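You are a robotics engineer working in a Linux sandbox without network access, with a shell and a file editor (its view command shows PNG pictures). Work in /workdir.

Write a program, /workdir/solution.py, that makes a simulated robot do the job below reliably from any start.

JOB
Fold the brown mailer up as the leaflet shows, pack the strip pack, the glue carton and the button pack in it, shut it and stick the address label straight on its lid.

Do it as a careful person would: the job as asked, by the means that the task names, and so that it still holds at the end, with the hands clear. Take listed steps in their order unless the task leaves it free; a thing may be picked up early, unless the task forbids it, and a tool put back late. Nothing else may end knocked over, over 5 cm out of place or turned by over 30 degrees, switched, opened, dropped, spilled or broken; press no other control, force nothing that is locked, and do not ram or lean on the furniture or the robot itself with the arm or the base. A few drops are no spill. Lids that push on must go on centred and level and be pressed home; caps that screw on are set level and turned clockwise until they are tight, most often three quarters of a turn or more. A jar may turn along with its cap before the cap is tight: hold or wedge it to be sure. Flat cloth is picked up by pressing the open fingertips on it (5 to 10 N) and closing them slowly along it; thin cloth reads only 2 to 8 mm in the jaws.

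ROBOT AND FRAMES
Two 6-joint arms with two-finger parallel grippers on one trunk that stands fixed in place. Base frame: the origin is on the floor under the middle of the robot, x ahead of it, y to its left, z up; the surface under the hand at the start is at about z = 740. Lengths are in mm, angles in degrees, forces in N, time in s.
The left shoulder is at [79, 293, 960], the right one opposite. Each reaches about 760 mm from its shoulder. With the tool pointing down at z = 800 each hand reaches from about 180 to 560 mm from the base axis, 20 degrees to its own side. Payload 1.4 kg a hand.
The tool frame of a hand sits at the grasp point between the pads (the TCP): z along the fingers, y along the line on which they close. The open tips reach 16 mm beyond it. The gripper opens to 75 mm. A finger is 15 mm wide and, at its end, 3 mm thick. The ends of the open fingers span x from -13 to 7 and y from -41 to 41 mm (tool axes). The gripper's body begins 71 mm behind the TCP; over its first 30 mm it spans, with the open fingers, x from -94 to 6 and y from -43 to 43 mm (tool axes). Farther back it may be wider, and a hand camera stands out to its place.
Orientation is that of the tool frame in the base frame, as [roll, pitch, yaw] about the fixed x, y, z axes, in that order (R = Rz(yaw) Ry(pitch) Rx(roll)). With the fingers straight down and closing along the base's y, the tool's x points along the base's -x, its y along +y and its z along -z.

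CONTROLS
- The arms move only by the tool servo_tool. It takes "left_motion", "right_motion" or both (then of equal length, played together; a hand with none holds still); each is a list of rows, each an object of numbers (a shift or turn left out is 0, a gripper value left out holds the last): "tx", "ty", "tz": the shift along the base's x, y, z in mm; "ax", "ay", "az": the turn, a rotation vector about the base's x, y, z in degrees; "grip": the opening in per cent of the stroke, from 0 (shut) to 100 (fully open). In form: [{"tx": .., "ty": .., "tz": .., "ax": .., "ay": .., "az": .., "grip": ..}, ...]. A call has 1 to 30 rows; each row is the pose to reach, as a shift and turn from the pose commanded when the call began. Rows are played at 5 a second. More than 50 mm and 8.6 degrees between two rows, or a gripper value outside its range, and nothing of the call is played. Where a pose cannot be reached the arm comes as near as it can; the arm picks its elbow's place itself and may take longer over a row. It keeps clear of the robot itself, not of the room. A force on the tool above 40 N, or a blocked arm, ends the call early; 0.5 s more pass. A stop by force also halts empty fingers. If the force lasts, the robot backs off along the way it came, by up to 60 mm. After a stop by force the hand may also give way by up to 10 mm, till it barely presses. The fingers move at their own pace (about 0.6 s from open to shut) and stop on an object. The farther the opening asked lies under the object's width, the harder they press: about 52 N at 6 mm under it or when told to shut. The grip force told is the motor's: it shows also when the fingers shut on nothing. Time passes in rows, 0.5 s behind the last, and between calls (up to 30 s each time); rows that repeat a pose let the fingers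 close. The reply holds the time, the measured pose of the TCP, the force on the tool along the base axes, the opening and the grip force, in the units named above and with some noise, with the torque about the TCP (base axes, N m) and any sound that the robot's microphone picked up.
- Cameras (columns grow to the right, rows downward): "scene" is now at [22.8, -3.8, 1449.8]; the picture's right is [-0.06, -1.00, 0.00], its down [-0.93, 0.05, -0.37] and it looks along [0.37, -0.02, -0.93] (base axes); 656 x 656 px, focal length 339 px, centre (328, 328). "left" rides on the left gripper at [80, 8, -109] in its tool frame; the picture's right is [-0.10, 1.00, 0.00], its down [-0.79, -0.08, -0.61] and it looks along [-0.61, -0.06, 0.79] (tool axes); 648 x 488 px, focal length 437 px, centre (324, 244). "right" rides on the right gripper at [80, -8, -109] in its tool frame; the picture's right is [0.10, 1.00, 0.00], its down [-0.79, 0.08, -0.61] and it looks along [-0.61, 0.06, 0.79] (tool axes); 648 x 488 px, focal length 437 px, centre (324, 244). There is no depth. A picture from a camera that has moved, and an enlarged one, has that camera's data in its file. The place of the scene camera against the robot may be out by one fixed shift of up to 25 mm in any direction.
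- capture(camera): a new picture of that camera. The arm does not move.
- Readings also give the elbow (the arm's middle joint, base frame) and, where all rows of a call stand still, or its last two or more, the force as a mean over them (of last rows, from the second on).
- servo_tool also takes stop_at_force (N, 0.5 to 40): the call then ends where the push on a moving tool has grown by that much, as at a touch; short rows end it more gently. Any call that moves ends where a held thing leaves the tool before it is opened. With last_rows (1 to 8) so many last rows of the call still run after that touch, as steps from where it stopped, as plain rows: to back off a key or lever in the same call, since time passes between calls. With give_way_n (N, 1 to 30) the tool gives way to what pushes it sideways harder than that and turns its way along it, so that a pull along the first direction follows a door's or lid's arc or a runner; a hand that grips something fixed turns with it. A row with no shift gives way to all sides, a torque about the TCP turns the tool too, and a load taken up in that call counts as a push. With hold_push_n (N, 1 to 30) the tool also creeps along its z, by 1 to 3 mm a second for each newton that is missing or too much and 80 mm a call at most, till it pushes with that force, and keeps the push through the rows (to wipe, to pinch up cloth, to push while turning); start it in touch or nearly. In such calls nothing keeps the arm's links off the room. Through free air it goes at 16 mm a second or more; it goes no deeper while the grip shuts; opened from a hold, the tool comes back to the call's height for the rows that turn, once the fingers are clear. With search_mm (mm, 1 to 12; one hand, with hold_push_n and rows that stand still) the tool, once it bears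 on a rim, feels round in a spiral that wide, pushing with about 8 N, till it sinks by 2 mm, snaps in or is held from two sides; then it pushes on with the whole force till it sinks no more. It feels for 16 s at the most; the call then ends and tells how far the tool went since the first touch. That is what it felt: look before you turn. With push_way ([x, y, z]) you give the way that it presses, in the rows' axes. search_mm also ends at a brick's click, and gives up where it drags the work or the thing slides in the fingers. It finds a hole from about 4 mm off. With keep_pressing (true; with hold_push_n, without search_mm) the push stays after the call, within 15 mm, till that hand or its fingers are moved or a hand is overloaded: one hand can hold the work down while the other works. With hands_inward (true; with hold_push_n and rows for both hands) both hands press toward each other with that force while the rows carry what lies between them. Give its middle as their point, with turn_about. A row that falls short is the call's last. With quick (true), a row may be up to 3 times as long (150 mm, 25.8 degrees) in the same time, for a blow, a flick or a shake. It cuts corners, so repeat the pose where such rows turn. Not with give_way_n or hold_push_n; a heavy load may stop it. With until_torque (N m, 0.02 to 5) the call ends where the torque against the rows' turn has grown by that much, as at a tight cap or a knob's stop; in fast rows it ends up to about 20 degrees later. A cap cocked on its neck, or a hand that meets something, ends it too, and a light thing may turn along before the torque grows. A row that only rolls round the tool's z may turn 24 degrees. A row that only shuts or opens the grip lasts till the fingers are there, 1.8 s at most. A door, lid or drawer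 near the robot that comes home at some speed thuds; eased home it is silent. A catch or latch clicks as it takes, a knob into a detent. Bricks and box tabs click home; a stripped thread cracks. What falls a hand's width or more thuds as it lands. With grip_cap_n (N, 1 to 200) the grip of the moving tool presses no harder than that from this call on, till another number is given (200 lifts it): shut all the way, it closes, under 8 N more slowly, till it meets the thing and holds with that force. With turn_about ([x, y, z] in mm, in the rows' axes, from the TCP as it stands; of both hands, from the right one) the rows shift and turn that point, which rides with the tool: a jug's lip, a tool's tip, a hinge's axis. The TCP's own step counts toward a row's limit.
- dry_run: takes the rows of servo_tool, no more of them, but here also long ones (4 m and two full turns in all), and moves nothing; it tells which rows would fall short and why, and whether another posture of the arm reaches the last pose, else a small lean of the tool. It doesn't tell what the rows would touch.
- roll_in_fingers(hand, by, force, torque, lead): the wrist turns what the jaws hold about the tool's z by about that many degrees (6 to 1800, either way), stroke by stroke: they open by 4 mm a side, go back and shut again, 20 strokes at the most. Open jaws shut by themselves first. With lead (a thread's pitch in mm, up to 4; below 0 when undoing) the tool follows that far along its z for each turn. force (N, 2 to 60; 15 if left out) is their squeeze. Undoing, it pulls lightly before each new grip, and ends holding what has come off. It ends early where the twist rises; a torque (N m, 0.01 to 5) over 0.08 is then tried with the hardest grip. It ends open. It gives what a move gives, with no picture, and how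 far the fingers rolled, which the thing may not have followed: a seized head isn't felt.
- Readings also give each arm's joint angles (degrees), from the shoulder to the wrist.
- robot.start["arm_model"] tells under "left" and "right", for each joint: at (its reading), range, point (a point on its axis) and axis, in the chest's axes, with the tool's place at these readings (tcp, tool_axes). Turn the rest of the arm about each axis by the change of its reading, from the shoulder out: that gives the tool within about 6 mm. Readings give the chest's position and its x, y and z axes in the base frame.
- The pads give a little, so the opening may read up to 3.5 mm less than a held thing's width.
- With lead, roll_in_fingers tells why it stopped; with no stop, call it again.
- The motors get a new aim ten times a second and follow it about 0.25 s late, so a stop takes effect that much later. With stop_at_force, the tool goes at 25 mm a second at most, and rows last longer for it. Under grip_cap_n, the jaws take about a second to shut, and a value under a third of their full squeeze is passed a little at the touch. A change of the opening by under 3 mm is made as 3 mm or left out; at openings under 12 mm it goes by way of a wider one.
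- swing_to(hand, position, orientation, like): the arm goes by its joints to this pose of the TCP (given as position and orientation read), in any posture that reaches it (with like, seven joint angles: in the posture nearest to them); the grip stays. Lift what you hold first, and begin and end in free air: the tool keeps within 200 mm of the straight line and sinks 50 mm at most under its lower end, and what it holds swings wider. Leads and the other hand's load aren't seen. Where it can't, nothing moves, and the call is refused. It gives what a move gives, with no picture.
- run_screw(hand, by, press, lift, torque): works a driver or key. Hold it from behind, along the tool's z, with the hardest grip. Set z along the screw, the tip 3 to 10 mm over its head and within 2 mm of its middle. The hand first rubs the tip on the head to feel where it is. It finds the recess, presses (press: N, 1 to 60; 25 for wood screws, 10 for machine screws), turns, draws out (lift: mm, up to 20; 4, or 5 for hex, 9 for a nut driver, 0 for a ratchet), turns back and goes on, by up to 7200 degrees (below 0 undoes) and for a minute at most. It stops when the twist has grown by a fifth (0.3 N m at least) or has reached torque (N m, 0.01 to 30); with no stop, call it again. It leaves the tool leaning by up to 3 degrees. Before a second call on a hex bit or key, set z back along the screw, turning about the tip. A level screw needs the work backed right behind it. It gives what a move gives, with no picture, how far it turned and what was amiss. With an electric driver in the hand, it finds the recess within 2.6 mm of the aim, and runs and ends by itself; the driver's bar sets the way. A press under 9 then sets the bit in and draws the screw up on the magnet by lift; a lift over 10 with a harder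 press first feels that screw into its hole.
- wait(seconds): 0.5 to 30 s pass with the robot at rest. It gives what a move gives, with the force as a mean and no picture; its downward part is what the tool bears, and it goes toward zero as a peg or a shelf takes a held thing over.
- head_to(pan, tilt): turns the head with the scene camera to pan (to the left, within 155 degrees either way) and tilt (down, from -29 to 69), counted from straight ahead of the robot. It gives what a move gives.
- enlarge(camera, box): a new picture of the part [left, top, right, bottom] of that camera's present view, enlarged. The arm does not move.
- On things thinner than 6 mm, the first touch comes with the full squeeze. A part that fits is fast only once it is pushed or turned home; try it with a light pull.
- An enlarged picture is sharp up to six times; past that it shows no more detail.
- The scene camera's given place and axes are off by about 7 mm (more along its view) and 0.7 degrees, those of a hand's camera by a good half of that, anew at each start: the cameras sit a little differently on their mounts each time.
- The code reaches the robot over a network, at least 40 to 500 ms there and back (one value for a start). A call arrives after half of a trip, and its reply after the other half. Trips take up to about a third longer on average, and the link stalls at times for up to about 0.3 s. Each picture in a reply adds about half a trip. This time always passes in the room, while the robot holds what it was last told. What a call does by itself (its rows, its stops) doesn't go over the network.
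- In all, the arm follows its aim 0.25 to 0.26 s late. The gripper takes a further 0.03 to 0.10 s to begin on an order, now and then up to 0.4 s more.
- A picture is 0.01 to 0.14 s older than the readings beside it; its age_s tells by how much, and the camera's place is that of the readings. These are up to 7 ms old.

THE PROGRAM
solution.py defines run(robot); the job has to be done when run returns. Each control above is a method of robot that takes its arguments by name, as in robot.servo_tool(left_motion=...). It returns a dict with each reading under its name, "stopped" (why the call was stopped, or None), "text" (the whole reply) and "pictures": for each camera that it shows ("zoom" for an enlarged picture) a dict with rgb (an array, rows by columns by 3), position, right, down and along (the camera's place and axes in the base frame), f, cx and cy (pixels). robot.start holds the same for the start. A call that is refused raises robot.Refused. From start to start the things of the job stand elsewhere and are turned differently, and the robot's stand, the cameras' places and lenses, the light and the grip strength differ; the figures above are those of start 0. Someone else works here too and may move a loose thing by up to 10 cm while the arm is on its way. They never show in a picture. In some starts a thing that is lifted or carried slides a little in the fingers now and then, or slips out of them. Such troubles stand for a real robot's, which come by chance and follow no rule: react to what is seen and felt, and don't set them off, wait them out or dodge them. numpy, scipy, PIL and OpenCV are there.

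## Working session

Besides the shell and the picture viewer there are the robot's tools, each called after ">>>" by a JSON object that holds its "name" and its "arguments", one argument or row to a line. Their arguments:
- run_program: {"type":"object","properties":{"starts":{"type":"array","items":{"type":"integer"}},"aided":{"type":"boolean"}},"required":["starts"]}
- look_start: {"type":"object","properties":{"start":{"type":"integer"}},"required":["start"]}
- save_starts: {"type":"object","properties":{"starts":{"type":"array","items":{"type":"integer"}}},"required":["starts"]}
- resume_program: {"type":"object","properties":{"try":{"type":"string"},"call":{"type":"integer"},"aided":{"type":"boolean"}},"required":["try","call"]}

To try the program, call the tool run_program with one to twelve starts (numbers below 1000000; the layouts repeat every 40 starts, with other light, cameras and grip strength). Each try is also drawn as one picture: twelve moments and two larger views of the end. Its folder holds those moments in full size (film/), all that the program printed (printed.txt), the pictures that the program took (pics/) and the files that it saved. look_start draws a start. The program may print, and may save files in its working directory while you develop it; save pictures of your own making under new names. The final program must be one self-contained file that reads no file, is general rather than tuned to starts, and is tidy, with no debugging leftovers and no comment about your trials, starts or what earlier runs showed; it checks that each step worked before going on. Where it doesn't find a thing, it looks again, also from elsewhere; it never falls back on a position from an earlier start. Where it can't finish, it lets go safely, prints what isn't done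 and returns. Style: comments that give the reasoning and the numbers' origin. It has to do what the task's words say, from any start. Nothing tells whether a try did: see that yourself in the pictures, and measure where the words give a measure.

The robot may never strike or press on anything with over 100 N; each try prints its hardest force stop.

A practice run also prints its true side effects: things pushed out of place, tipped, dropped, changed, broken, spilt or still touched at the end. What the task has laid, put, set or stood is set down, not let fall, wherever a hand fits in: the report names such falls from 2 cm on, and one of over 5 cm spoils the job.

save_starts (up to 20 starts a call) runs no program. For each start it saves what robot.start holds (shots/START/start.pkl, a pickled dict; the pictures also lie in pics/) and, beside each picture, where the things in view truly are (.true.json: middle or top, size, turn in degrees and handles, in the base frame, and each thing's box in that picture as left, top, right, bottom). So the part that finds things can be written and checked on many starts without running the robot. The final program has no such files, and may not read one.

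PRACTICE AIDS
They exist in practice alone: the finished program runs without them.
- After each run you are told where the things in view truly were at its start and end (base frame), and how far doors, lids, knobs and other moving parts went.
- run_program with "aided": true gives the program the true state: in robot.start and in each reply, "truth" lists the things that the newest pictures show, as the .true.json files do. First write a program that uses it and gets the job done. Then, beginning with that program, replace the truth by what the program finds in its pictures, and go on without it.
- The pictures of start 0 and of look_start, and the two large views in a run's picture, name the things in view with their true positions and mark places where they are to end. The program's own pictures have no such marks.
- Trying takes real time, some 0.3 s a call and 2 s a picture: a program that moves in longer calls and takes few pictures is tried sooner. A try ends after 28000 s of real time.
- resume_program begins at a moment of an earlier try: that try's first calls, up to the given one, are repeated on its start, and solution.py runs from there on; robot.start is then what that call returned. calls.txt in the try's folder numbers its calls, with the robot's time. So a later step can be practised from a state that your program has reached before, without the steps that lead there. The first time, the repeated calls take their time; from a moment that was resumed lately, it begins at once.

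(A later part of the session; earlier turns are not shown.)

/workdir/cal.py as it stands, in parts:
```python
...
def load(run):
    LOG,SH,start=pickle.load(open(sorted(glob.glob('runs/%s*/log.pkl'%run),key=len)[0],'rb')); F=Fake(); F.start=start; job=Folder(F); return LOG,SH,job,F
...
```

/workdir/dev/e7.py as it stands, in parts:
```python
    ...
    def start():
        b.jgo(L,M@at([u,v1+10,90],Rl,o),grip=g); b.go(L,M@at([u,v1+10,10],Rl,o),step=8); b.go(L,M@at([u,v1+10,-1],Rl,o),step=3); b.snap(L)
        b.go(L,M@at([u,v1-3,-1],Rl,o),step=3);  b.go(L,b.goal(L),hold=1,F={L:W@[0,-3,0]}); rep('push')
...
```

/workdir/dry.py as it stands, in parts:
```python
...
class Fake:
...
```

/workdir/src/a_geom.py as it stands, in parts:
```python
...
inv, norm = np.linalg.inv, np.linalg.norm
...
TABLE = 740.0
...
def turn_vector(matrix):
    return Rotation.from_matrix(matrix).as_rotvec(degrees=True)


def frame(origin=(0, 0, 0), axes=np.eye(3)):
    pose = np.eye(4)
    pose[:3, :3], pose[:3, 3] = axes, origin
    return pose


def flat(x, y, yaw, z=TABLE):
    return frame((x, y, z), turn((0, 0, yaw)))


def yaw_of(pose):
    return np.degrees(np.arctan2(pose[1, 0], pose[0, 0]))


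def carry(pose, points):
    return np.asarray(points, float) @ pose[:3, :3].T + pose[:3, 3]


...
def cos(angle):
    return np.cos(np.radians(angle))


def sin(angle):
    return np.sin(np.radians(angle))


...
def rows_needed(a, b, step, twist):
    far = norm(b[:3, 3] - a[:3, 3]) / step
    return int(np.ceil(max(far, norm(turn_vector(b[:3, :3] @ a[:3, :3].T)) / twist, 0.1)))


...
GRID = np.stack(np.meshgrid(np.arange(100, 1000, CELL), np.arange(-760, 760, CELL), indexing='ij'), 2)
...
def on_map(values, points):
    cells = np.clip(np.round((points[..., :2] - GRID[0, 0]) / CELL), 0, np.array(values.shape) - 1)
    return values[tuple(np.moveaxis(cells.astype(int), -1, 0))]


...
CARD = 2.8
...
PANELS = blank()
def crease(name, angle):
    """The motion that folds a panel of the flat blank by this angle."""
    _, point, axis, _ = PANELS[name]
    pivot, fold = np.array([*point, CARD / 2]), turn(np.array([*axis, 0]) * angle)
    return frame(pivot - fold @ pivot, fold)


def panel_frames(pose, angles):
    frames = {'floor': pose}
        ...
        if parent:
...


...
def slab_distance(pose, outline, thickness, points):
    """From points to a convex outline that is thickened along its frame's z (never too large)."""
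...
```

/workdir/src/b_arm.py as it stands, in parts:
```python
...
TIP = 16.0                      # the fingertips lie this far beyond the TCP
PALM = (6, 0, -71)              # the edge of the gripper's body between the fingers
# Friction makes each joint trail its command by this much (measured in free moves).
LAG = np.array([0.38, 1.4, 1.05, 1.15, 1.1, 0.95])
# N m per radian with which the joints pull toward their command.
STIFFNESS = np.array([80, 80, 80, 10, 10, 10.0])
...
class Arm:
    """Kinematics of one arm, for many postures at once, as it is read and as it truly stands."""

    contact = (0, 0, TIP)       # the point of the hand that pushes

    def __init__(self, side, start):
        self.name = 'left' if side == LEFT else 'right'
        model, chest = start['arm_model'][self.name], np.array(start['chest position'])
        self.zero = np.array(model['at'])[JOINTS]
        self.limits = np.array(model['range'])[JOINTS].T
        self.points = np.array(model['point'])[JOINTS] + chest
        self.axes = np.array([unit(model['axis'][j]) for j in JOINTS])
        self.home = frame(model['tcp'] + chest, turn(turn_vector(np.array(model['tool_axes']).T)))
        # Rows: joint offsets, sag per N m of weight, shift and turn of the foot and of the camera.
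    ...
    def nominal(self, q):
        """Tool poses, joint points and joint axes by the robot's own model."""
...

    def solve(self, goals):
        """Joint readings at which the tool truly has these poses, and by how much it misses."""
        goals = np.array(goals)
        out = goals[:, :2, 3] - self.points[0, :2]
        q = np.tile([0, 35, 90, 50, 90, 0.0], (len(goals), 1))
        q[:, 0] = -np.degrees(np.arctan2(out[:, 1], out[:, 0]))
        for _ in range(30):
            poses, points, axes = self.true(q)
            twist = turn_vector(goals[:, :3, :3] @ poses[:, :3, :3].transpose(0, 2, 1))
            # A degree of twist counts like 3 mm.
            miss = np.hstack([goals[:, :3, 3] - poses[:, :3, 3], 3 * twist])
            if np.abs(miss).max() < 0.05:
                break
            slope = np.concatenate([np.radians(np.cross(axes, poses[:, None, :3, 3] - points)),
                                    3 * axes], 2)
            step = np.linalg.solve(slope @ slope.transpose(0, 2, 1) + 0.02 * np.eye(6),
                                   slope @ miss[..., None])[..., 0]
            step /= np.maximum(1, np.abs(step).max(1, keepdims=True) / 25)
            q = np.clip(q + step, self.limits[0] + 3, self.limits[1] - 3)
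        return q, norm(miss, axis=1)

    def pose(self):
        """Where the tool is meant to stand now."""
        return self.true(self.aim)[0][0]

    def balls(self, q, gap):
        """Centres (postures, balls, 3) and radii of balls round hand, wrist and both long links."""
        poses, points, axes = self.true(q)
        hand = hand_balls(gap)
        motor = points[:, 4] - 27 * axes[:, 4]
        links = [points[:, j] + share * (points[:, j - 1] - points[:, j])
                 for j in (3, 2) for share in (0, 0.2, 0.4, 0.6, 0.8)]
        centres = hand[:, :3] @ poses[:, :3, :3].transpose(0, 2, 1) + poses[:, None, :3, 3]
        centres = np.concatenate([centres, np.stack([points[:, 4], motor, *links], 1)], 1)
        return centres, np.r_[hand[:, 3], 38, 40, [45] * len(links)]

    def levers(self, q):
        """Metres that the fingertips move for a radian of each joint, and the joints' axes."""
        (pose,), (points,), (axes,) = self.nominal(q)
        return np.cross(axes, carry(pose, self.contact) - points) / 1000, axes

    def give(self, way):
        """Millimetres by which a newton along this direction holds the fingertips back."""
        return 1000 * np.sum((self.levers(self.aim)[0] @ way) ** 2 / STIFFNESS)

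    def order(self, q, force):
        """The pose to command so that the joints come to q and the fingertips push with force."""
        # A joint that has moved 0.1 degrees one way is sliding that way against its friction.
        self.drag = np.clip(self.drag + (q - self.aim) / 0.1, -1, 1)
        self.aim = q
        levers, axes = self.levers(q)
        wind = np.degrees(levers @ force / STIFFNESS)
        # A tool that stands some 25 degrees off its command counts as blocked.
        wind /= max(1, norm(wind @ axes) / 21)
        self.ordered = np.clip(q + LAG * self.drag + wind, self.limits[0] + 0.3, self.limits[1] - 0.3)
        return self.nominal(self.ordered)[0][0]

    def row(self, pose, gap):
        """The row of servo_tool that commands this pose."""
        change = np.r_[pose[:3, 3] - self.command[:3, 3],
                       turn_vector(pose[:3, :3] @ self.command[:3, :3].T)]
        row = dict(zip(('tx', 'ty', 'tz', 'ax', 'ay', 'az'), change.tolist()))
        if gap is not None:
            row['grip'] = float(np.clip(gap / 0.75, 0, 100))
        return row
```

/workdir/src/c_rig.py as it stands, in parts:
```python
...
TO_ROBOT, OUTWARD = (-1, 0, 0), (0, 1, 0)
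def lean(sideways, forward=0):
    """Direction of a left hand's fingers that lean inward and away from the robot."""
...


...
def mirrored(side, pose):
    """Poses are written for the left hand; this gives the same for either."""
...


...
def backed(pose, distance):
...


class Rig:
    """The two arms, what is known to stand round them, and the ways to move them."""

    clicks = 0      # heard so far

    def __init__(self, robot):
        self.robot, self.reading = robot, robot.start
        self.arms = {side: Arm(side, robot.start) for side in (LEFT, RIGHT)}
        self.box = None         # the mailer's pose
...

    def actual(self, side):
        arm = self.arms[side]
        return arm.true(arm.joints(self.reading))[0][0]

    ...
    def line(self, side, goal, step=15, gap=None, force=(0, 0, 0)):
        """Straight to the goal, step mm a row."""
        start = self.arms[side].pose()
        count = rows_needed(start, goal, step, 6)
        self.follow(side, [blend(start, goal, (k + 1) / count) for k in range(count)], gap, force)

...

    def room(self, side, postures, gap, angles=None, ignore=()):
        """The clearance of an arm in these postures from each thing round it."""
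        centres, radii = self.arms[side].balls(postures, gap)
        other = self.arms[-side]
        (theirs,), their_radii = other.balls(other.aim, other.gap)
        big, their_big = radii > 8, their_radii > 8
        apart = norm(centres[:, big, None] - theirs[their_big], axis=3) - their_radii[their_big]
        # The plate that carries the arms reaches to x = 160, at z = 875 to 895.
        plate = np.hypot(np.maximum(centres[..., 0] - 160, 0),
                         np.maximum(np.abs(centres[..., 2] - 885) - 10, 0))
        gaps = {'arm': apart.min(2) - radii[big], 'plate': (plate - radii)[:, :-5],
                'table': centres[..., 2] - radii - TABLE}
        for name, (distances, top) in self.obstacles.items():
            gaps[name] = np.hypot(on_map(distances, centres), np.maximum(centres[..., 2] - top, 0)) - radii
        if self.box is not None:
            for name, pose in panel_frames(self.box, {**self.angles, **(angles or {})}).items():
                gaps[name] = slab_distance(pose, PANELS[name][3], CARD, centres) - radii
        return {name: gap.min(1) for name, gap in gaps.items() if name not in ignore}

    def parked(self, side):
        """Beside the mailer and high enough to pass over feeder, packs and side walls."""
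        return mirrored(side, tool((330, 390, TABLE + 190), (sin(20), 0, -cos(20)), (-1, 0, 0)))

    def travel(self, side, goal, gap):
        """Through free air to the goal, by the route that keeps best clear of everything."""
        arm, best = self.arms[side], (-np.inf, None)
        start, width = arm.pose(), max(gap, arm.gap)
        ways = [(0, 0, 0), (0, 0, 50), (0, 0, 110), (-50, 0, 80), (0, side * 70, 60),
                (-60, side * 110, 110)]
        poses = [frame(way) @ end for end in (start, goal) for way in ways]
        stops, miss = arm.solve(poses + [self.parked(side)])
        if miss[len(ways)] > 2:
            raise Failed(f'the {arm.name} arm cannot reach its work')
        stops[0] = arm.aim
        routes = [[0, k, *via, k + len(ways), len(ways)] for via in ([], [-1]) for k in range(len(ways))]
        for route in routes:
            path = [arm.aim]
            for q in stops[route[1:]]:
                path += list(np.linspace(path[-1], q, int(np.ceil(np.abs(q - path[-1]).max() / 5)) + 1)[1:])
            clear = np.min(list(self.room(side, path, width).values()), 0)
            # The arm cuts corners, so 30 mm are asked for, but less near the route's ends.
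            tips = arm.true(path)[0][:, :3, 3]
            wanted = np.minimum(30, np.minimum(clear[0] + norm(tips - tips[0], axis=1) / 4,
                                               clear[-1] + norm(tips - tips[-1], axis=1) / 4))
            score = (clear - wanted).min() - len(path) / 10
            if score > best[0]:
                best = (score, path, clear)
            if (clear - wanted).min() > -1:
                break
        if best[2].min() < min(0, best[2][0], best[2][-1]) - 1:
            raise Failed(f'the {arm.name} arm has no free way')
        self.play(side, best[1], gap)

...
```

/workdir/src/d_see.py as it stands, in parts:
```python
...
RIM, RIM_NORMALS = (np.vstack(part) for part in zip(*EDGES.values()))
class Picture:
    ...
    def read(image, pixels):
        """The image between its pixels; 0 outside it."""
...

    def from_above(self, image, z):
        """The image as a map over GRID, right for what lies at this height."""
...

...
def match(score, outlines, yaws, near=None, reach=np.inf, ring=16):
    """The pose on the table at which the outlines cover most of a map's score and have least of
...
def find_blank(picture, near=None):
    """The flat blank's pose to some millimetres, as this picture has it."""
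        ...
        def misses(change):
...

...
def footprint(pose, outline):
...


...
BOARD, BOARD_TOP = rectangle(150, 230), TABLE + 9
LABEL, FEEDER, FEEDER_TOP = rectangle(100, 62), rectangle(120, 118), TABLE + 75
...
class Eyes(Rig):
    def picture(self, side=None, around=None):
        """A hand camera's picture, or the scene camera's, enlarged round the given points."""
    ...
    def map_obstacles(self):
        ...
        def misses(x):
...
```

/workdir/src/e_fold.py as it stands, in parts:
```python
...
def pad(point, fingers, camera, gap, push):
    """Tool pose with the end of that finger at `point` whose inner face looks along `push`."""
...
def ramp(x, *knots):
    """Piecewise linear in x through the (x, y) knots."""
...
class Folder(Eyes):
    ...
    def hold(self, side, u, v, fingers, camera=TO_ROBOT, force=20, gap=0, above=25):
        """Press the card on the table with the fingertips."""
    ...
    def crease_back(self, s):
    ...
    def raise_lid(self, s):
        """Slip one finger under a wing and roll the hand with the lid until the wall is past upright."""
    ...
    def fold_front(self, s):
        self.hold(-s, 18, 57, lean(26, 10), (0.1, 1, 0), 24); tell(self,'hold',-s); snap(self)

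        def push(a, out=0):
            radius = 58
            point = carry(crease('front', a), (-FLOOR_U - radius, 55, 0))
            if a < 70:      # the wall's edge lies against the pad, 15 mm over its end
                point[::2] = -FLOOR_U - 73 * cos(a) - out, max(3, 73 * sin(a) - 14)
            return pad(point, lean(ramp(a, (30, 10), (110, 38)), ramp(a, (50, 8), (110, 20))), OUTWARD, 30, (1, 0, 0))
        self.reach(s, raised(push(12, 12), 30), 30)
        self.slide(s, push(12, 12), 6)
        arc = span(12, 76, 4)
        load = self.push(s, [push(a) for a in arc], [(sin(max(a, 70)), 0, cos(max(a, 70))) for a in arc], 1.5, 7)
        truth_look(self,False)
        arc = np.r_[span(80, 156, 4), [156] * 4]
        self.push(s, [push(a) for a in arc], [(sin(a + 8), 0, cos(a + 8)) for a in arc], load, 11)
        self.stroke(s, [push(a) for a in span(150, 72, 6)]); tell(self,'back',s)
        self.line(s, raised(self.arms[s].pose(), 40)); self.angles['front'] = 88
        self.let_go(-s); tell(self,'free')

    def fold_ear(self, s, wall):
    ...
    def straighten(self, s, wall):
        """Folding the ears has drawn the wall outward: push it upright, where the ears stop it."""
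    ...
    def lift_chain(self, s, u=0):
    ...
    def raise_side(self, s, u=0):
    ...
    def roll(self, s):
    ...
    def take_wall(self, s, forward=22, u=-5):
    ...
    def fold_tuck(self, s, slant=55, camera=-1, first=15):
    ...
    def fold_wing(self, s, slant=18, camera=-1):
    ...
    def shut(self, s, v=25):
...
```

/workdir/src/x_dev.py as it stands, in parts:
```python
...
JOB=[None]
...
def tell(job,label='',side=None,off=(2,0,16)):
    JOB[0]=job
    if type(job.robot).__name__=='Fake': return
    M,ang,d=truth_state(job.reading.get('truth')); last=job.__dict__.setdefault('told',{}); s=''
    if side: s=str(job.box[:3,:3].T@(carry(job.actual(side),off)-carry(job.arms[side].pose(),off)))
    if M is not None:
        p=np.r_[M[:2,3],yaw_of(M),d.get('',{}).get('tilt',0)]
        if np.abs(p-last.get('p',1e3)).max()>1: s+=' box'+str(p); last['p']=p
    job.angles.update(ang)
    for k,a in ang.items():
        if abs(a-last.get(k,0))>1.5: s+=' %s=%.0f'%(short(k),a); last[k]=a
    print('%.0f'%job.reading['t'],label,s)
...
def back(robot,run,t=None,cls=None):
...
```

View /workdir/v/m.png

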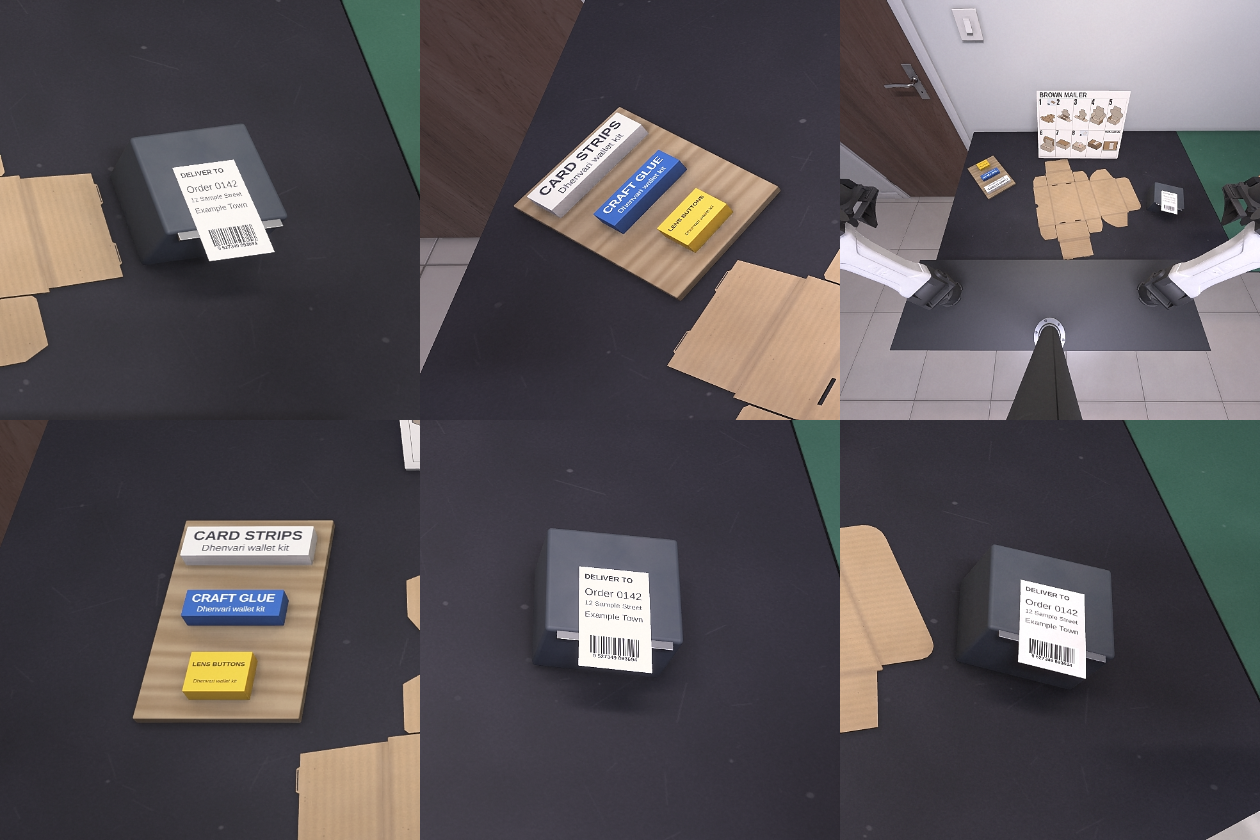

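```bash
cd /workdir
python3 - <<'E'
p='/workdir/src/b_arm.py'; s=open(p).read()
s=s.replace('''    def balls(self, q, gap):
        """Centres (postures, balls, 3) and radii of balls round hand, wrist and both long links."""
        poses, points, axes = self.true(q)''','''    def balls(self, q, gap, as_read=False):
        """Centres (postures, balls, 3) and radii of balls round hand, wrist and both long links."""
        poses, points, axes = self.nominal(q) if as_read else self.true(q)''')
a=s.index('    def levers'); b=s.index('    def row(')
s=s[:a]+'''    def levers(self, q):
        """Metres that the fingertips move for a radian of each joint, and the joints' axes."""
        poses, points, axes = self.nominal(q)
        return np.cross(axes, (poses @ [0, 0, TIP, 1])[:, None, :3] - points) / 1000, axes

    def give(self, way):
        """Millimetres by which a newton along this direction holds the fingertips back."""
        return 1000 * np.sum((self.levers(self.aim)[0] @ way) ** 2 / STIFFNESS)

    def wind(self, q, force):
        """How far the joints' commands must lie beyond q for the fingertips to push with force."""
        levers, axes = self.levers(q)
        wind = np.degrees(np.sum(levers * np.reshape(force, (-1, 1, 3)), 2) / STIFFNESS)
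        # A tool that stands some 25 degrees off its command counts as blocked.
        return wind / np.maximum(1, norm(wind[:, None] @ axes, axis=2) / 21)

    def order(self, q, force):
        """The pose to command so that the joints come to q and the fingertips push with force."""
        # A joint that has moved 0.1 degrees one way is sliding that way against its friction.
        self.drag = np.clip(self.drag + (q - self.aim) / 0.1, -1, 1)
        self.aim = q
        self.ordered = np.clip(q + LAG * self.drag + self.wind(q, force)[0],
                               self.limits[0] + 0.3, self.limits[1] - 0.3)
        return self.nominal(self.ordered)[0][0]

'''+s[b:]
s=s.replace('''
    contact = (0, 0, TIP)       # the point of the hand that pushes
''','')
s=s.replace("PALM = (6, 0, -71)              # the edge of the gripper's body between the fingers\n","")
s=s.replace("LAG = np.array([0.38, 1.4, 1.05, 1.15, 1.1, 0.95])","LAG = np.array([0.35, 1.3, 0.95, 1.15, 1.1, 0.85])")
a=s.index('    def solve('); b=s.index('    def pose(')
s=s[:a]+'''    def solve(self, goals):
        """Joint readings at which the tool truly has these poses, and by how much it misses."""
        goals = np.array(goals)
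        out = goals[:, :2, 3] - self.points[0, :2]
        q = np.tile([0, 35, 90, 50, 90, 0.0], (len(goals), 1))
        q[:, 0] = -np.degrees(np.arctan2(out[:, 1], out[:, 0]))
        short, busy = np.full(len(q), np.inf), np.arange(len(q))
        for _ in range(30):
            poses, points, axes = self.true(q[busy])
            twist = turn_vector(goals[busy, :3, :3] @ poses[:, :3, :3].transpose(0, 2, 1))
            # A degree of twist counts like 3 mm.
            miss = np.hstack([goals[busy, :3, 3] - poses[:, :3, 3], 3 * twist])
            slope = np.concatenate([np.radians(np.cross(axes, poses[:, None, :3, 3] - points)),
                                    3 * axes], 2)
            step = np.linalg.solve(slope @ slope.transpose(0, 2, 1) + 0.02 * np.eye(6),
                                   slope @ miss[..., None])[..., 0]
            step /= np.maximum(1, np.abs(step).max(1, keepdims=True) / 30)
            moved = np.clip(q[busy] + step, self.limits[0] + 3, self.limits[1] - 3) - q[busy]
            q[busy], short[busy] = q[busy] + moved, norm(miss, axis=1)
            busy = busy[np.abs(moved).max(1) > 0.05]
            if not len(busy):
                break
        return q, short

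'''+s[b:]
s=s.replace('''    def pose(self):
        """Where the tool is meant to stand now."""
        return self.true(self.aim)[0][0]

''','')
open(p,'w').write(s)

p='/workdir/src/c_rig.py'; s=open(p).read()
s=s.replace('''    def actual(self, side):''','''    def pose(self, side):
        """Where the tool is meant to stand."""
        return self.arms[side].true(self.arms[side].aim)[0][0]

    def actual(self, side):''')
s=s.replace("self.arms[side].pose()","self.pose(side)").replace("arm.pose()","self.pose(side)")
a=s.index('    def room('); b=s.index('    def parked(')
s=s[:a]+'''    def room(self, side, postures, gap):
        """The clearance of an arm in these postures from each thing round it."""
        balls, other = self.arms[side].balls(postures, gap), self.arms[-side]
        gaps = {'arm': between(balls, other.balls(other.aim, other.gap)), **self.surroundings(*balls),
                'table': (balls[0][..., 2] - balls[1]).min(1) - TABLE}
        if self.box is not None:
            gaps['mailer'] = from_mailer(carry(inv(self.box), balls[0]), balls[1], self.angles)
        return gaps

    def surroundings(self, centres, radii):
        gaps = {'plate': from_plate(centres, radii)}
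        for name, (distances, top) in self.obstacles.items():
            gaps[name] = (np.hypot(on_map(distances, centres), np.maximum(centres[..., 2] - top, 0))
                          - radii).min(1)
        return gaps

'''+s[b:]
s=s.replace('''class Rig:''','''def between(ours, theirs):
    """The clearance between two arms' balls; the small ones at the fingertips are left out."""
    (a, ra), (b, rb) = ((centres[:, radii > 8], radii[radii > 8]) for centres, radii in (ours, theirs))
    squares = np.sum(a * a, 2)[..., None] + np.sum(b * b, 2)[:, None] - 2 * a @ b.transpose(0, 2, 1)
    return ((np.sqrt(np.abs(squares)) - rb).min(2) - ra).min(1)


def from_plate(centres, radii):
    """The plate that carries the arms reaches to x = 160, at z = 875 to 895."""
    apart = np.hypot(np.maximum(centres[..., 0] - 160, 0), np.maximum(np.abs(centres[..., 2] - 885) - 10, 0))
    return (apart - radii)[:, :-5].min(1)


def from_mailer(centres, radii, angles):
    return np.min([(slab_distance(pose, PANELS[name][3], CARD, centres) - radii).min(1)
                   for name, pose in panel_frames(np.eye(4), angles).items()], 0)


class Rig:''')
open(p,'w').write(s)
p='/workdir/src/e_fold.py'; s=open(p).read()
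s=s.replace("self.arms[side].pose()","self.pose(side)").replace("self.arms[s].pose()","self.pose(s)").replace("arm.pose()","self.pose(side)")
open(p,'w').write(s)
p='/workdir/src/x_dev.py'; s=open(p).read()
s=s.replace("job.arms[side].pose()","job.pose(side)").replace("if type(job.robot).__name__=='Fake': return","if type(job.robot).__name__ in('Fake','NoneType'): return")
s=s.replace("    JOB[0]=job\n    if type(job.robot)","    if type(job.robot)")
open(p,'w').write(s)
E
cat > src/h_plan.py <<'E'


# ---------------------------------------------------------------- choosing where a step is done

class Rehearsal(Folder):
    """Goes through a step without the robot and notes, in the mailer's frame, where the hands go."""

    def __init__(self, rig, step):
        self.robot, self.reading, self.arms = None, rig.reading, rig.arms
        self.box, self.angles = np.eye(4), dict(rig.angles)
        self.hands = {}     # side: (pose, gap, force)
        self.notes = []     # (side, hands, angles)
        step(self)

    def pose(self, side):
        return self.hands[side][0]

    actual = pose

    def follow(self, side, poses, gap=None, force=(0, 0, 0)):
        for pose, width, push in zip(poses, np.broadcast_to(gap, len(poses)), np.broadcast_to(force, (len(poses), 3))):
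            self.hands[side] = (pose, self.hands[side][1] if width is None else width, push)
            # Poses near to one that is noted add nothing.
            if all(rows_needed(pose, hands[side][0], 30, 10) > 1 or norm(push - hands[side][2]) > 6
                   or hands.get(-side) is not self.hands.get(-side) for s, hands, _ in self.notes if s == side):
                self.notes.append((side, dict(self.hands), dict(self.angles)))

    def travel(self, side, goal, gap):
        self.follow(side, [goal], gap)

    def stay(self, side, gap=None, force=(0, 0, 0), rows=2):
        self.follow(side, [self.pose(side)], gap, force)

    def park(self, *sides):
        for side in sides:
            self.hands.pop(side, None)

    def skip(self, *_, **__):
        pass

    squeeze = look = expect = skip


class Planner(Folder):

    def margins(self, note, places):
        """For each place of the mailer, the millimetres to spare at this moment of a rehearsal."""
        side, hands, angles = note
        margins, true, ordered = {}, {}, {}
        for s, (pose, gap, force) in hands.items():
            arm = self.arms[s]
            q, miss = arm.solve(places @ pose)
            wound = q + arm.wind(q, places[:, :3, :3] @ force)
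            true[s], ordered[s] = arm.balls(q, gap), arm.balls(wound, gap, as_read=True)
            if s == side:
                # A degree counts like 3 mm. A nearly straight elbow is hard to steer.
                margins['joints'] = 3 * np.minimum(
                    np.minimum(q - arm.limits[0] - (4, 4, 15, 4, 4, 4), arm.limits[1] - 4 - q).min(1),
                    np.minimum(wound - arm.limits[0], arm.limits[1] - wound).min(1) + 4) - miss
        centres, radii = true[side]
        margins.update({name: gap - 10 for name, gap in self.surroundings(centres, radii).items()})
        wrist = (centres[:, -12:] - places[:, None, :3, 3]) @ places[:, :3, :3]
        margins['wrist'] = from_mailer(wrist, radii[-12:], angles)
        # The robot itself refuses commands that come too near its plate or its other arm.
        margins['commanded plate'] = from_plate(*ordered[side]) - 12
        if len(hands) == 2:
            margins['arm'] = between(*true.values()) - 10
            margins['commanded arm'] = between(*ordered.values()) - 28
        return margins

    def spare(self, notes, places, least=-10):
        """The least margin of a whole rehearsal at each place; hopeless places drop out early."""
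        spare = np.full(len(places), np.inf)
        for k in np.random.default_rng(0).permutation(len(notes)):
            alive = np.flatnonzero(spare > least)
            if len(alive):
                worst = np.min(list(self.margins(notes[k], places[alive]).values()), 0)
                spare[alive] = np.minimum(spare[alive], worst)
        return spare
E
cat > dev/f1.py <<'E'
def trial(robot): pass
E
cat > plan.py <<'E'
exec(open('/workdir/dry.py').read())
import time
def A(**k):
    a={}
    for n,v in k.items():
        if n in('front','back','lid','tuck'): a[n]=v
        elif n=='ears': a.update({(w+' ear',s):v for w in('front','back') for s in(1,-1)})
        elif n=='rolled':
            for s in v: a.update({('outer',s):90,('top',s):81,('inner',s):99})
        elif n=='wings':
            for s in v: a[('wing',s)]=100
    return a
UP=dict(front=86,back=86,ears=85); BOX=dict(front=88,back=88,ears=90,rolled=(1,-1))
def chain(j,s,u=-34):
    j.hold(-s,-25,40,lean(15,16),TO_ROBOT,20); j.lift_chain(s,u); j.angles['top',s]=25; j.angles['inner',s]=0; j.raise_side(s); j.roll(s)
def chain2(j,s,u=-30):
    j.take_wall(-s); j.stay(-s,force=(0,0,-18)); j.lift_chain(s,u); j.angles['top',s]=25; j.angles['inner',s]=0; j.raise_side(s); j.roll(s)
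def wing(j,s): j.take_wall(-s,35,-30); j.stay(-s,force=(0,0,-18)); j.fold_wing(s)
STEPS={'crease_back':(lambda j:j.crease_back(1),{}),'raise_lid':(lambda j:j.raise_lid(1),A(back=13)),'front':(lambda j:j.fold_front(1),A(back=86,front=14)),
'bear':(lambda j:j.fold_ear(1,'back'),A(front=80,back=80)),'fear':(lambda j:j.fold_ear(1,'front'),A(front=80,back=75)),
'sfront':(lambda j:(j.hold(-1,-25,40,lean(15,16),TO_ROBOT,20),j.straighten(1,'front')),A(front=70,back=70,ears=83)),
'sback':(lambda j:(j.hold(-1,-25,40,lean(15,16),TO_ROBOT,20),j.straighten(1,'back')),A(front=82,back=70,ears=83)),
'chain':(lambda j:chain(j,1),A(**UP)),'chain2':(lambda j:chain2(j,1),A(**UP,rolled=(-1,))),'wing':(lambda j:wing(j,1),A(**BOX)),
'tuck':(lambda j:j.fold_tuck(1),A(**BOX,wings=(1,-1))),'shut':(lambda j:j.shut(1),A(**BOX,wings=(1,-1),tuck=42))}
def why(J,notes,place):
    m={}
    for n in notes:
        for k,v in J.margins(n,place[None]).items(): m[k]=min(m.get(k,999),v[0])
    return {k:int(v) for k,v in m.items() if v<20}
def table(J,notes,xs=range(300,461,20),ys=range(200,-201,-50),ps=range(-30,31,10)):
    P=np.array([flat(x,y,p) for x in xs[::-1] for p in ps for y in ys]); t=time.time(); S=J.spare(notes,P).reshape(len(xs),len(ps),len(ys))
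    print('    '+' '.join(('%d'%p).center(len(ys)) for p in ps),len(notes),'%.1fs'%(time.time()-t),'best %d'%S.max(),P[S.argmax()][:2,3],yaw_of(P[S.argmax()]).round(),why(J,notes,P[S.argmax()]))
    for x,r in zip(xs[::-1],S):
        if r.max()>-10: print(x,'|'.join(''.join(' ' if v<=-10 else '.' if v<0 else str(min(9,int(v/5))) for v in q) for q in r))
if __name__=='__main__':
    J=Planner(Fake())
    for n in sys.argv[1:] or STEPS:
        f,a=STEPS[n]; J.angles=a; print(n); table(J,Rehearsal(J,f).notes)
E
sh mk.sh f1; python3 plan.py
```

```text
crease_back
       -30       -20       -10        0         10        20        30    14 4.8s best 21 [360.  50.] -10.0 {}
460          |         |         |   ..  ..|    .    |         |         
440          |         |         |.  220   |    ..   |         |         
420          |         |  ...    |0222211  |.2000.   | .       |         
400          |         | 01110   |2322211 .|32210.   |.0..     |         
380          |  ..     |0123320  | 3322110 |  2110.  | 0 .     | .       
360          |..010.   |1344332  |03322111 | 111100. |  ....   |         
340  ...     |012222.  |00000000 |.........|         |         |         
320 ......   |.......  |         |         |         |         |         
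raise_lid
       -30       -20       -10        0         10        20        30    50 6.8s best 9 [ 400. -100.] 0.0 {'joints': 14, 'wrist': 16, 'arm': 10, 'commanded arm': 9}
440          |         |         |     1   |         |         |         
420          |         |         |     1.  |         |         |         
400          |         |         |     11  |         |         |         
380          |         |      .  |     01  |    0    |         |         
360          |         |      00 |     010 |         |         |         
340          |         |      .0.|     011 |         |         |         
320          |         |      ...|         |         |         |         
front
       -30       -20       -10        0         10        20        30    10 2.9s best 16 [380.  50.] -10.0 {'plate': 18, 'commanded plate': 16, 'arm': 16, 'commanded arm': 18}
460    012321| .123320.|1333210. |32210..  | 100..   | ....    |. ..     
440    .02321| .123320.|1233210. |33210..  |1100..   | ....    | ...     
420    .01320| .113320.|0233210. |33211..  |2100..   |00...    | ...     
400    .01320| .012310 |023331.  |33221.   |2110..   |00...    |....     
380    ..122.| .01231. |.12331.  |33321.   |2210.    |....     |         
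360    ..022.| ..0000. |.......  |......   |.....    |         |         
340     .....|         |         |         |         |         |         
bear
       -30       -20       -10        0         10        20        30    12 3.1s best 41 [420. 200.] 10.0 {}
460          |         |  .   13 | . 776542|.766530. | 6540    |851      
440          |         |   353552|  7776541|5776630  |3663.    | 50      
420          |   .0.0. |    167 1| 26676530|877652.  |6662.    |150      
400          |       2 |   556765| 66676420|877641   |7662     |65.      
380          |     34.3|  3556544|06667741.|777740   |7661     |33.      
360      0.. |    030 1| .4443221|35565420 |77772.   |545.     |11       
340      . ..|   ..... | 00000000|2222221. |55551    |212.     |         
320          |         |         |.......  |11110    |. .      |         
fear
       -30       -20       -10        0         10        20        30    10 2.2s best 74 [440. 200.] -10.0 {}
460 79999999 |999999999|999999998|99999962.|.99950   | 970     |83       
440 999999999|999999999|999999997|99999951.|99994.   |397.     | 3       
420 999999999|999999999|999999996|9999983. |99993    |666      |00       
400 999998765|999998766|999998875|9999972. |77771    |222      |         
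380 777776433|777775433|888876543|7777750  |3333.    |...      |         
360 333333321|333333211|444443221|333333.  |....     |         |         
340 .........|.........|000000000|000000   |         |         |         
sfront
       -30       -20       -10        0         10        20        30    5 1.0s best 81 [460. 150.] -10.0 {}
460 999999999|999999999|999999999|999999985|.999962. | 9950    |870      
440 999999999|999999999|999999999|999999974|9999941. |3994.    | 6.      
420 999999999|999999999|999999999|999999853|999973.  |8882     |14       
400 999998765|999998766|999998877|777777741|666661   |4440     |22       
380 777776433|777775433|555555544|444444420|33333.   |000.     |..       
360 333333321|333333211|333333221|22222221.|.....    |         |         
340 .........|.........|000000000|........ |         |         |         
sback
       -30       -20       -10        0         10        20        30    6 2.0s best 59 [ 420. -150.] 0.0 {}
460          |         |      .0.|  .3 6993|  4999999| 99999999|879999999
440          |         |        2|    79999|  8999999|099999999| 99999999
420          |         |    04561|    99999|  9999999|199999999|199999999
400          |         |         |   499999|  9999999|299999999|999999999
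380          |       00|     6544|   787666| 09999999|299999999|999999999
360          |     3211|    03221|   654333| 19876666|299999999|655555555
340          |       ..|    00000|  0222111| 25543333|288876667|221111111
320          |         |         |  .......| 11111111|244443334|..       
300          |         |         |         |         |000000000|         
chain
       -30       -20       -10        0         10        20        30    23 5.6s best 24 [420.   0.] -10.0 {}
460      .   |1233444  |2334432  |3443221. |.3221110 | 2111000 |4110001  
440  02333   |2233444  |333443221|344332110|332211100|22111000 | 0000000 
420 .223333  |22333443 |333443321|34443211 |43322110 |22111000 |         
400 12223344 |223334432|33444432 |344432110|43322110.|........ |         
380 122233433|22333443 |334444321|344432210|122221100|         |         
360 12223332.|223333211|334443221|333333210| ........|         |         
340 .........|.........|000000000|.........|         |         |         
chain2
       -30       -20       -10        0         10        20        30    24 5.0s best 35 [420.   0.] -20.0 {}
460          | 345654  |3455443  |3544332. | 3332222 | 2222230 |5222334  
440  03457   |2345654  |346554322|554433222|443322221|03222233 | 1111110 
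420 .234676  |23467643 |346654322|55543322 |44332222 |33222233 |         
400 12355432 |235654433|35665432 |565433220|44333222.|........ |         
380 123210...|2342110. |355432211|565443222|233332223|         |         
360 000..    |221..    |3320...  |333321100|.........|         |         
340          |...      |00.      |.....    |         |         |         
wing
       -30       -20       -10        0         10        20        30    9 1.6s best 49 [ 400. -200.] 30.0 {}
460          |         |         |     2788|   177999|  5789999| 57899999
440          |         |        .|     6555|   277988|  3789999| 27899999
420          |         |        0|     3221|   176555|  0779999| .7799999
400          |         |       ..|     10..|   043222|  .777666|  7799999
380          |         |      ...|    .0...|   .100..|   543323|  4777788
360          |         |         |         |    0....|   321000|  0645445
340          |         |         |         |         |   10....|   422112
320          |         |         |         |         |   ......|   1....0
300          |         |         |         |         |         |   0   ..
tuck
       -30       -20       -10        0         10        20        30    8 1.0s best 103 [440. -50.] 30.0 {}
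460          |      0  |      5. | .2452 4.|3799999 3|999999966|89999999 
440          |         |       2 | 14788062|4899999.5|68999999 |68999999 
420          |       0 |  .121 60|.369999 4|568999993|45899999.|369999999
400        0 |       5 |  14562 3|047999986|34699999 |136999999|148999999
380          |   .0.  0| .36887 5|13579999 |114799999|.14999999|.26999999
360         .|  .1330 3| 04699977|112599995|..2699999| .3799999| 05999999
340         1|  03565 6| 1248999 |..0389999|  0499999|  1699999| .3999999
320    .00  5|  147884 | .0269998|  .269999|  .389999|  0599999|  3899999
300    0232  |  025998 |   159999|   059999|   179999|  .499999|  2899999
shut
       -30       -20       -10        0         10        20        30    11 1.3s best 53 [420. 200.] 20.0 {}
460 .        |21   .   |43. 0.   |652 20   |763 0.   |763  .   |863      
440 .2.      |442 .    |664      |77501    |8861. .  |9861  .  |9851     
420 .43.  .  |6652  .  |5763 1.  |6974 2.  |8985 00  |9984  0  |9974  .  
400 .653     |4575  .  |35860    |379720   |69972.   |99961    |89850    
380 .4651    |23673    |13784    |15775  . |47774  . |77774    |55552    
360 .2474 .  |.1476 1. |.1666.2. |04555. . |25555. 0 |33333. . |11111    
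340 .02340 . | .2332 . | 03333.. | 23333.  |133332   |000000   |......   
320   .0000  |  .....  |  ..00   | 00000   |000000   |......   |......   
300          |         |         |         |         |  ....   |....     
```

```bash
cd /workdir; cat > t6.py <<'E'
__name__='x'; exec(open('/workdir/plan.py').read())
J=Planner(Fake())
def solo(notes,s=None): return [(a,{a:h[a]},g) for a,h,g in notes if s in(None,a)]
f,a=STEPS['crease_back']; J.angles=a; N=Rehearsal(J,f).notes
table(J,solo(N,1),xs=range(300,461,40))
for p in ((310,0,-30),(310,100,-20),(420,-100,-10),(420,0,15)): print(p,why(J,solo(N,1),flat(*p)),why(J,solo(N,-1),flat(*p)),why(J,N,flat(*p)))
f,a=STEPS['raise_lid']; J.angles=a; N=Rehearsal(J,f).notes
table(J,solo(N,1),xs=range(300,461,40)); table(J,solo(N,-1),xs=range(300,461,40))
for p in ((310,0,-30),(310,100,-20),(360,100,0),(420,0,15),(310,0,20)): print(p,why(J,solo(N,1),flat(*p)),why(J,solo(N,-1),flat(*p)),why(J,N,flat(*p)))
for p in ((360,100,0),(360,0,15),(360,0,-15)):
  print(p); 
  for s in (1,-1):
    P=[flat(*p)@h[s][0] for a,h,g in N if a==s]; q,m=J.arms[s].solve(P); print(s,[(i,int(m[i]),int(np.argmin(np.minimum(q[i]-J.arms[s].limits[0],J.arms[s].limits[1]-q[i])))+1) for i in range(len(q)) if m[i]>1],len(q))
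print(J.arms[1].limits)
E
python3 t6.py
```

```text
       -30       -20       -10        0         10        20        30    10 1.1s best 82 [460.  50.] 30.0 {}
460          |         |         |  ...  ..|135665. .|6899999  |999999   
420          |         |  ...    |0234541  |468999932|8999999  |8888887  
380          |  ..     |0123330  |35777774 |555555551|22222222 |0000000. 
340  ...     |012222.  |00000000 |.........|         |         |         
(310, 0, -30) {'joints': 6, 'plate': -9, 'commanded plate': -11} {} {'joints': 6, 'plate': -9, 'commanded plate': -11, 'commanded arm': 15}
(310, 100, -20) {'plate': -15, 'commanded plate': -17} {} {'plate': -15, 'commanded plate': -17}
(420, -100, -10) {'joints': -43} {} {'joints': -43, 'commanded arm': 11}
(420, 0, 15) {} {} {'commanded arm': -6}
       -30       -20       -10        0         10        20        30    29 1.6s best 74 [ 460. -200.] 10.0 {}
460          |         |         |         |    79999|  .334899| 1  .3666
420          |         |         |     499 |    54699|   . 0455|     0000
380          |         |      .  |     5899|    00233|      ...|         
340          |         |      377|     1112|         |         |         
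300          |       1 |      ...|         |         |         |         
       -30       -20       -10        0         10        20        30    21 1.7s best 54 [460.  50.] -30.0 {}
460    999765|   876543|  76554. |  544    |         |         |         
420  31999876|  9987654|  776543 | 55543.  |         |         |         
380   3333333|  7776543| 68876541| 766543  | 5443    |         |         
340          | ........| 2222210.| 3433321 |133333.  |         |         
(310, 0, -30) {'joints': -216} {'plate': -30, 'commanded plate': -32} {'joints': -216, 'plate': -30, 'commanded plate': -32, 'arm': 10, 'commanded arm': 9}
(310, 100, -20) {'joints': -262} {'plate': -28, 'commanded plate': -30} {'joints': -262, 'plate': -28, 'commanded plate': -30, 'arm': -4, 'commanded arm': -22}
(360, 100, 0) {'joints': -193} {} {'joints': -193, 'arm': -1, 'commanded arm': 7}
(420, 0, 15) {'joints': 6} {'joints': -59, 'wrist': 11} {'joints': -59, 'wrist': 11, 'arm': 17, 'commanded arm': 13}
(310, 0, 20) {'joints': -127, 'plate': 8, 'commanded plate': 6} {'joints': 13, 'plate': 3, 'wrist': 16, 'commanded plate': -9} {'joints': -127, 'plate': 3, 'wrist': 16, 'commanded plate': -9, 'arm': 11, 'commanded arm': 9}
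(360, 100, 0)
1 [(23, 18, 6), (24, 67, 6), (25, 104, 6), (26, 104, 6), (27, 151, 6), (28, 190, 6)] 29
-1 [] 21
(360, 0, 15)
1 [(24, 11, 3), (25, 38, 3), (26, 38, 3), (27, 67, 3), (28, 62, 3)] 29
-1 [(20, 3, 4)] 21
(360, 0, -15)
1 [(0, 15, 3), (1, 7, 3), (2, 3, 3), (24, 31, 6), (25, 70, 6), (26, 70, 6), (27, 108, 6), (28, 144, 6)] 29
-1 [] 21
[[-148.  -88.    2.  -88.    2. -118.]
 [ 173.  118.  175.   88.  178.  118.]]
```

```bash
cd /workdir; cat > t6.py <<'E'
__name__='x'; exec(open('/workdir/plan.py').read())
J=Planner(Fake()); J.angles={}
def notes(poses,s=1,gap=30): return [(s,{s:(mirrored(s,p),gap,np.zeros(3))},{'back':100}) for p in poses]
def fork(a,t,cam,out=0,drop=0,gap=60,tip=0):
    slope = ramp(a + tip, (13, 25), (50, 15), (90, 5), (120, 0), (140, -15))
    fingers = (sin(t) * cos(slope), -cos(t) * cos(slope), -sin(slope))
    return crease('front', -tip) @ crease('back', a) @ backed(pad((205, 112, -drop), fingers, (cam,0,0), gap, (0, 0, 1)), out)
from_mailer=lambda c,r,a:np.full(len(c),99.)
for cam in(-1,1):
  for t in (-50,-28,0):
    print('END cam',cam,'t',t); table(J,notes([fork(a,t,cam,gap=3) for a in (98,120,140)]+[fork(140,t,cam,75,13,30)]),xs=range(320,441,60))
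  for t in (0,20,40):
    print('START cam',cam,'t',t); table(J,notes([fork(13,t,cam,80,27),fork(13,t,cam,0,27),fork(45,t-20,cam)],gap=60),xs=range(320,441,60))
E
python3 t6.py | cut -c1-130
```

```text
END cam -1 t -50
       -30       -20       -10        0         10        20        30    4 0.3s best 81 [ 440. -200.] 0.0 {}
440          |       1 |     1699|    59999|  0679999| 22367777|.02555555
380         .|      .48|     4999|    55555|  .022222|   000000|   ......
320        .3|      366|     1111|         |         |         |         
END cam -1 t -28
       -30       -20       -10        0         10        20        30    4 0.2s best 97 [ 440. -200.] 0.0 {}
440          |         |       49|     1999|    67899|   101588|     1444
380          |        1|      .79|     3799|    10133|      ...|         
320          |        5|      344|     ....|         |         |         
END cam -1 t 0
       -30       -20       -10        0         10        20        30    4 0.3s best 19 [ 440. -200.] 0.0 {'joints': 19}
440          |         |         |        3|        .|         |         
START cam -1 t 0
       -30       -20       -10        0         10        20        30    3 0.3s best 99 [ 440. -150.] 20.0 {}
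440          |         |         |      21.|    9999 | 39999999|999999999
380          |         |       0.|    .997 |  8999999| 99999999|999999999
320          |       0 |    149 2|  .999999| 29999999|399999999|999999999
START cam -1 t 20
       -30       -20       -10        0         10        20        30    3 0.2s best 99 [ 440. -150.] 10.0 {}
440          |         |      7  |  347999 |335899999|358999999|699999999
380          |      5  |   34699 | 33479999|334799999|347999999|479984235
320          |   03468 |  3347999| 43479999|334799999|336998546|3451.    
START cam -1 t 40
       -30       -20       -10        0         10        20        30    3 0.2s best 74 [ 440. -150.] -10.0 {}
440          |   035  0| .1589991|.25678999|222112358|..     02|         
380     032 2|   147990|  0356899|  ..01257|       .2|         |         
320     14797|    14799|    ..247|       .1|         |         |         
END cam 1 t -50
       -30       -20       -10        0         10        20        30    4 0.1s best 97 [380.   0.] -20.0 {}
440      1440|  38999 2|49999840 |999960   |9994.    |982      |51       
380   2699990|169999951|9999972  |99995.   |6664     |22.      |         
320 059999996|59999972.|444444.  |22222    |...      |         |         
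END cam 1 t -28
       -30       -20       -10        0         10        20        30    4 0.2s best 60 [ 380. -100.] -20.0 {}
440          |    .899 |  19994. | 59980   |8995     |994      |33       
380      .4  |   189960| .59992  |06997.   |7887     |222      |         
320     2999 |  069992 | 17997.  |13333    |0000     |         |         
END cam 1 t 0
       -30       -20       -10        0         10        20        30    4 0.1s best -10 [ 440. -150.] 20.0 {'joints': -173}
START cam 1 t 0
       -30       -20       -10        0         10        20        30    3 0.1s best -14 [320. 100.] 10.0 {'joints': -296}
START cam 1 t 20
       -30       -20       -10        0         10        20        30    3 0.1s best -12 [320. 150.] -10.0 {'joints': -217}
START cam 1 t 40
       -30       -20       -10        0         10        20        30    3 0.1s best -38 [440. 150.] -20.0 {'joints': -171}
```

```bash
cd /workdir; cat > world.py <<'E'
# builds worlds.pkl: true layout of all 40 starts
exec(open('/workdir/dry.py').read())
import json,glob
W={}
for k in range(40):
    T={}
    for f in glob.glob(f'shots/{k}/pics/*.true.json'):
        t=json.load(open(f)); T.update({x['name']:x for x in (t['things'] if isinstance(t,dict) and 'things' in t else t)})
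    F=Fake(); F.start=pickle.load(open(f'shots/{k}/start.pkl','rb')); job=Folder(F); p=job.picture(); job.box=find_blank(p); job.map_obstacles()
    m=T['brown mailer']; box=flat(*m['centre'][:2],m['yaw']+90); d=box[:2,3]-job.box[:2,3]
    L=(job.obstacles['leaflet'][0]==0)&(abs(GRID[...,1]-box[1,3])<260); P=GRID[L]; foot=np.percentile(P[:,0],.5); low=P[P[:,0]<foot+25]
    g=T['glue carton'] if 'glue carton' in T else T['order picking board']; l=T['address label']
    W[k]=dict(box=box,board=flat(*g['centre'][:2],g['yaw'],749),label=flat(*l['centre'][:2],l['yaw']+90,815),foot=foot+d[0],ly=(low[:,1].min()+d[1],low[:,1].max()+d[1]),truth=T)
    print(k,int(foot+d[0]),int(foot+d[0]-carry(box,RIM)[:,0].max()),np.round(W[k]['ly']-box[1,3]).astype(int),end=' | ')
pickle.dump(W,open('worlds.pkl','wb'))
E
python3 world.py
```

```text
0 785 12 [-176  252] | 1 727 7 [-260  132] | 2 724 11 [-224   84] | Traceback (most recent call last):
  File "/workdir/world.py", line 12, in <module>
    g=T['glue carton'] if 'glue carton' in T else T['order picking board']; l=T['address label']
                                                                              ~^^^^^^^^^^^^^^^^^
KeyError: 'address label'
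```

```bash
cd /workdir; python3 - <<'E'
s=open('world.py').read()
s=s.replace("l=T['address label']","""l=T.get('address label')
    if not l:
        p.clear[:]=1; w=cv2.morphologyEx((p.rgb/job.card)[...,2],cv2.MORPH_CLOSE,np.ones((5,5))); w=p.from_above(np.clip(4*w-2.5,-1,1),FEEDER_TOP)
        P_,fit=match(w,[LABEL],range(-40,41,4),flat(420,-370,0),170); l=dict(centre=P_[:2,3]+d,yaw=yaw_of(P_)-90); print('L?',l['centre'].round(),round(float(fit),1),end=' ')""")
open('world.py','w').write(s)
E
python3 world.py; cat > t7.py <<'E'
__name__='x'; exec(open('/workdir/plan.py').read())
W=pickle.load(open('worlds.pkl','rb')); ims=[]
for k,w in W.items():
    im=np.full((*GRID.shape[:2],3),255,'u1')
    for m,c in ((footprint(w['board'],BOARD),(0,120,200)),(footprint(w['label']@frame((33,0,0)),FEEDER),(90,60,40)),(footprint(w['label'],LABEL),(200,200,200)),((GRID[...,0]>w['foot'])&(abs(GRID[...,1]-w['ly'][1]+205)<205),(0,0,0)),*[(footprint(w['box'],o[3]),(100,160,210)) for o in PANELS.values()]): im[m]=c
    im[15]=0; im=im[::-1,::-1][30:,20:-40].copy(); im=cv2.resize(im,None,fx=.6,fy=.6,interpolation=cv2.INTER_AREA); cv2.putText(im,str(k),(2,14),0,.5,(0,0,255)); im[:,0]=0; ims.append(im)
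cv2.imwrite('v/m.png',np.vstack([np.hstack(ims[i:i+8]) for i in range(0,40,8)]))
E
python3 t7.py
```

```text
0 785 12 [-176  252] | 1 727 7 [-260  132] | 2 724 11 [-224   84] | L? [ 380. -414.] 0.3 3 981 278 [-252  264] | 4 738 79 [116 132] | 5 733 72 [120 184] | 6 730 80 [128 240] | 7 717 56 [-16 168] | 8 731 49 [ 44 240] | 9 769 48 [-224  204] | 10 704 70 [-16 196] | 11 767 40 [-236  188] | 12 805 144 [188 220] | 13 776 24 [ 80 192] | L? [ 513. -413.] 0.3 14 705 38 [ 96 124] | 15 717 40 [ 84 112] | L? [ 369. -507.] 0.3 16 841 92 [-68 136] | L? [ 350. -471.] 0.3 17 786 41 [120 168] | 18 729 65 [ 20 136] | 19 735 25 [-192  236] | 20 713 44 [ 88 220] | 21 728 46 [-36 148] | 22 767 12 [-20 224] | 23 709 25 [ 24 232] | 24 809 57 [-96 108] | 25 738 38 [-268  148] | 26 786 41 [-152  240] | 27 717 44 [132 216] | 28 750 61 [260 276] | 29 726 16 [-212  212] | 30 714 68 [ 20 132] | 31 717 2 [140 268] | 32 785 40 [ 48 216] | 33 723 36 [168 244] | 34 805 161 [116 156] | 35 775 40 [-212  204] | 36 721 13 [-28 200] | 37 829 75 [-20 140] | 38 841 77 [-56 164] | 39 738 64 [ 16 176] | 
```

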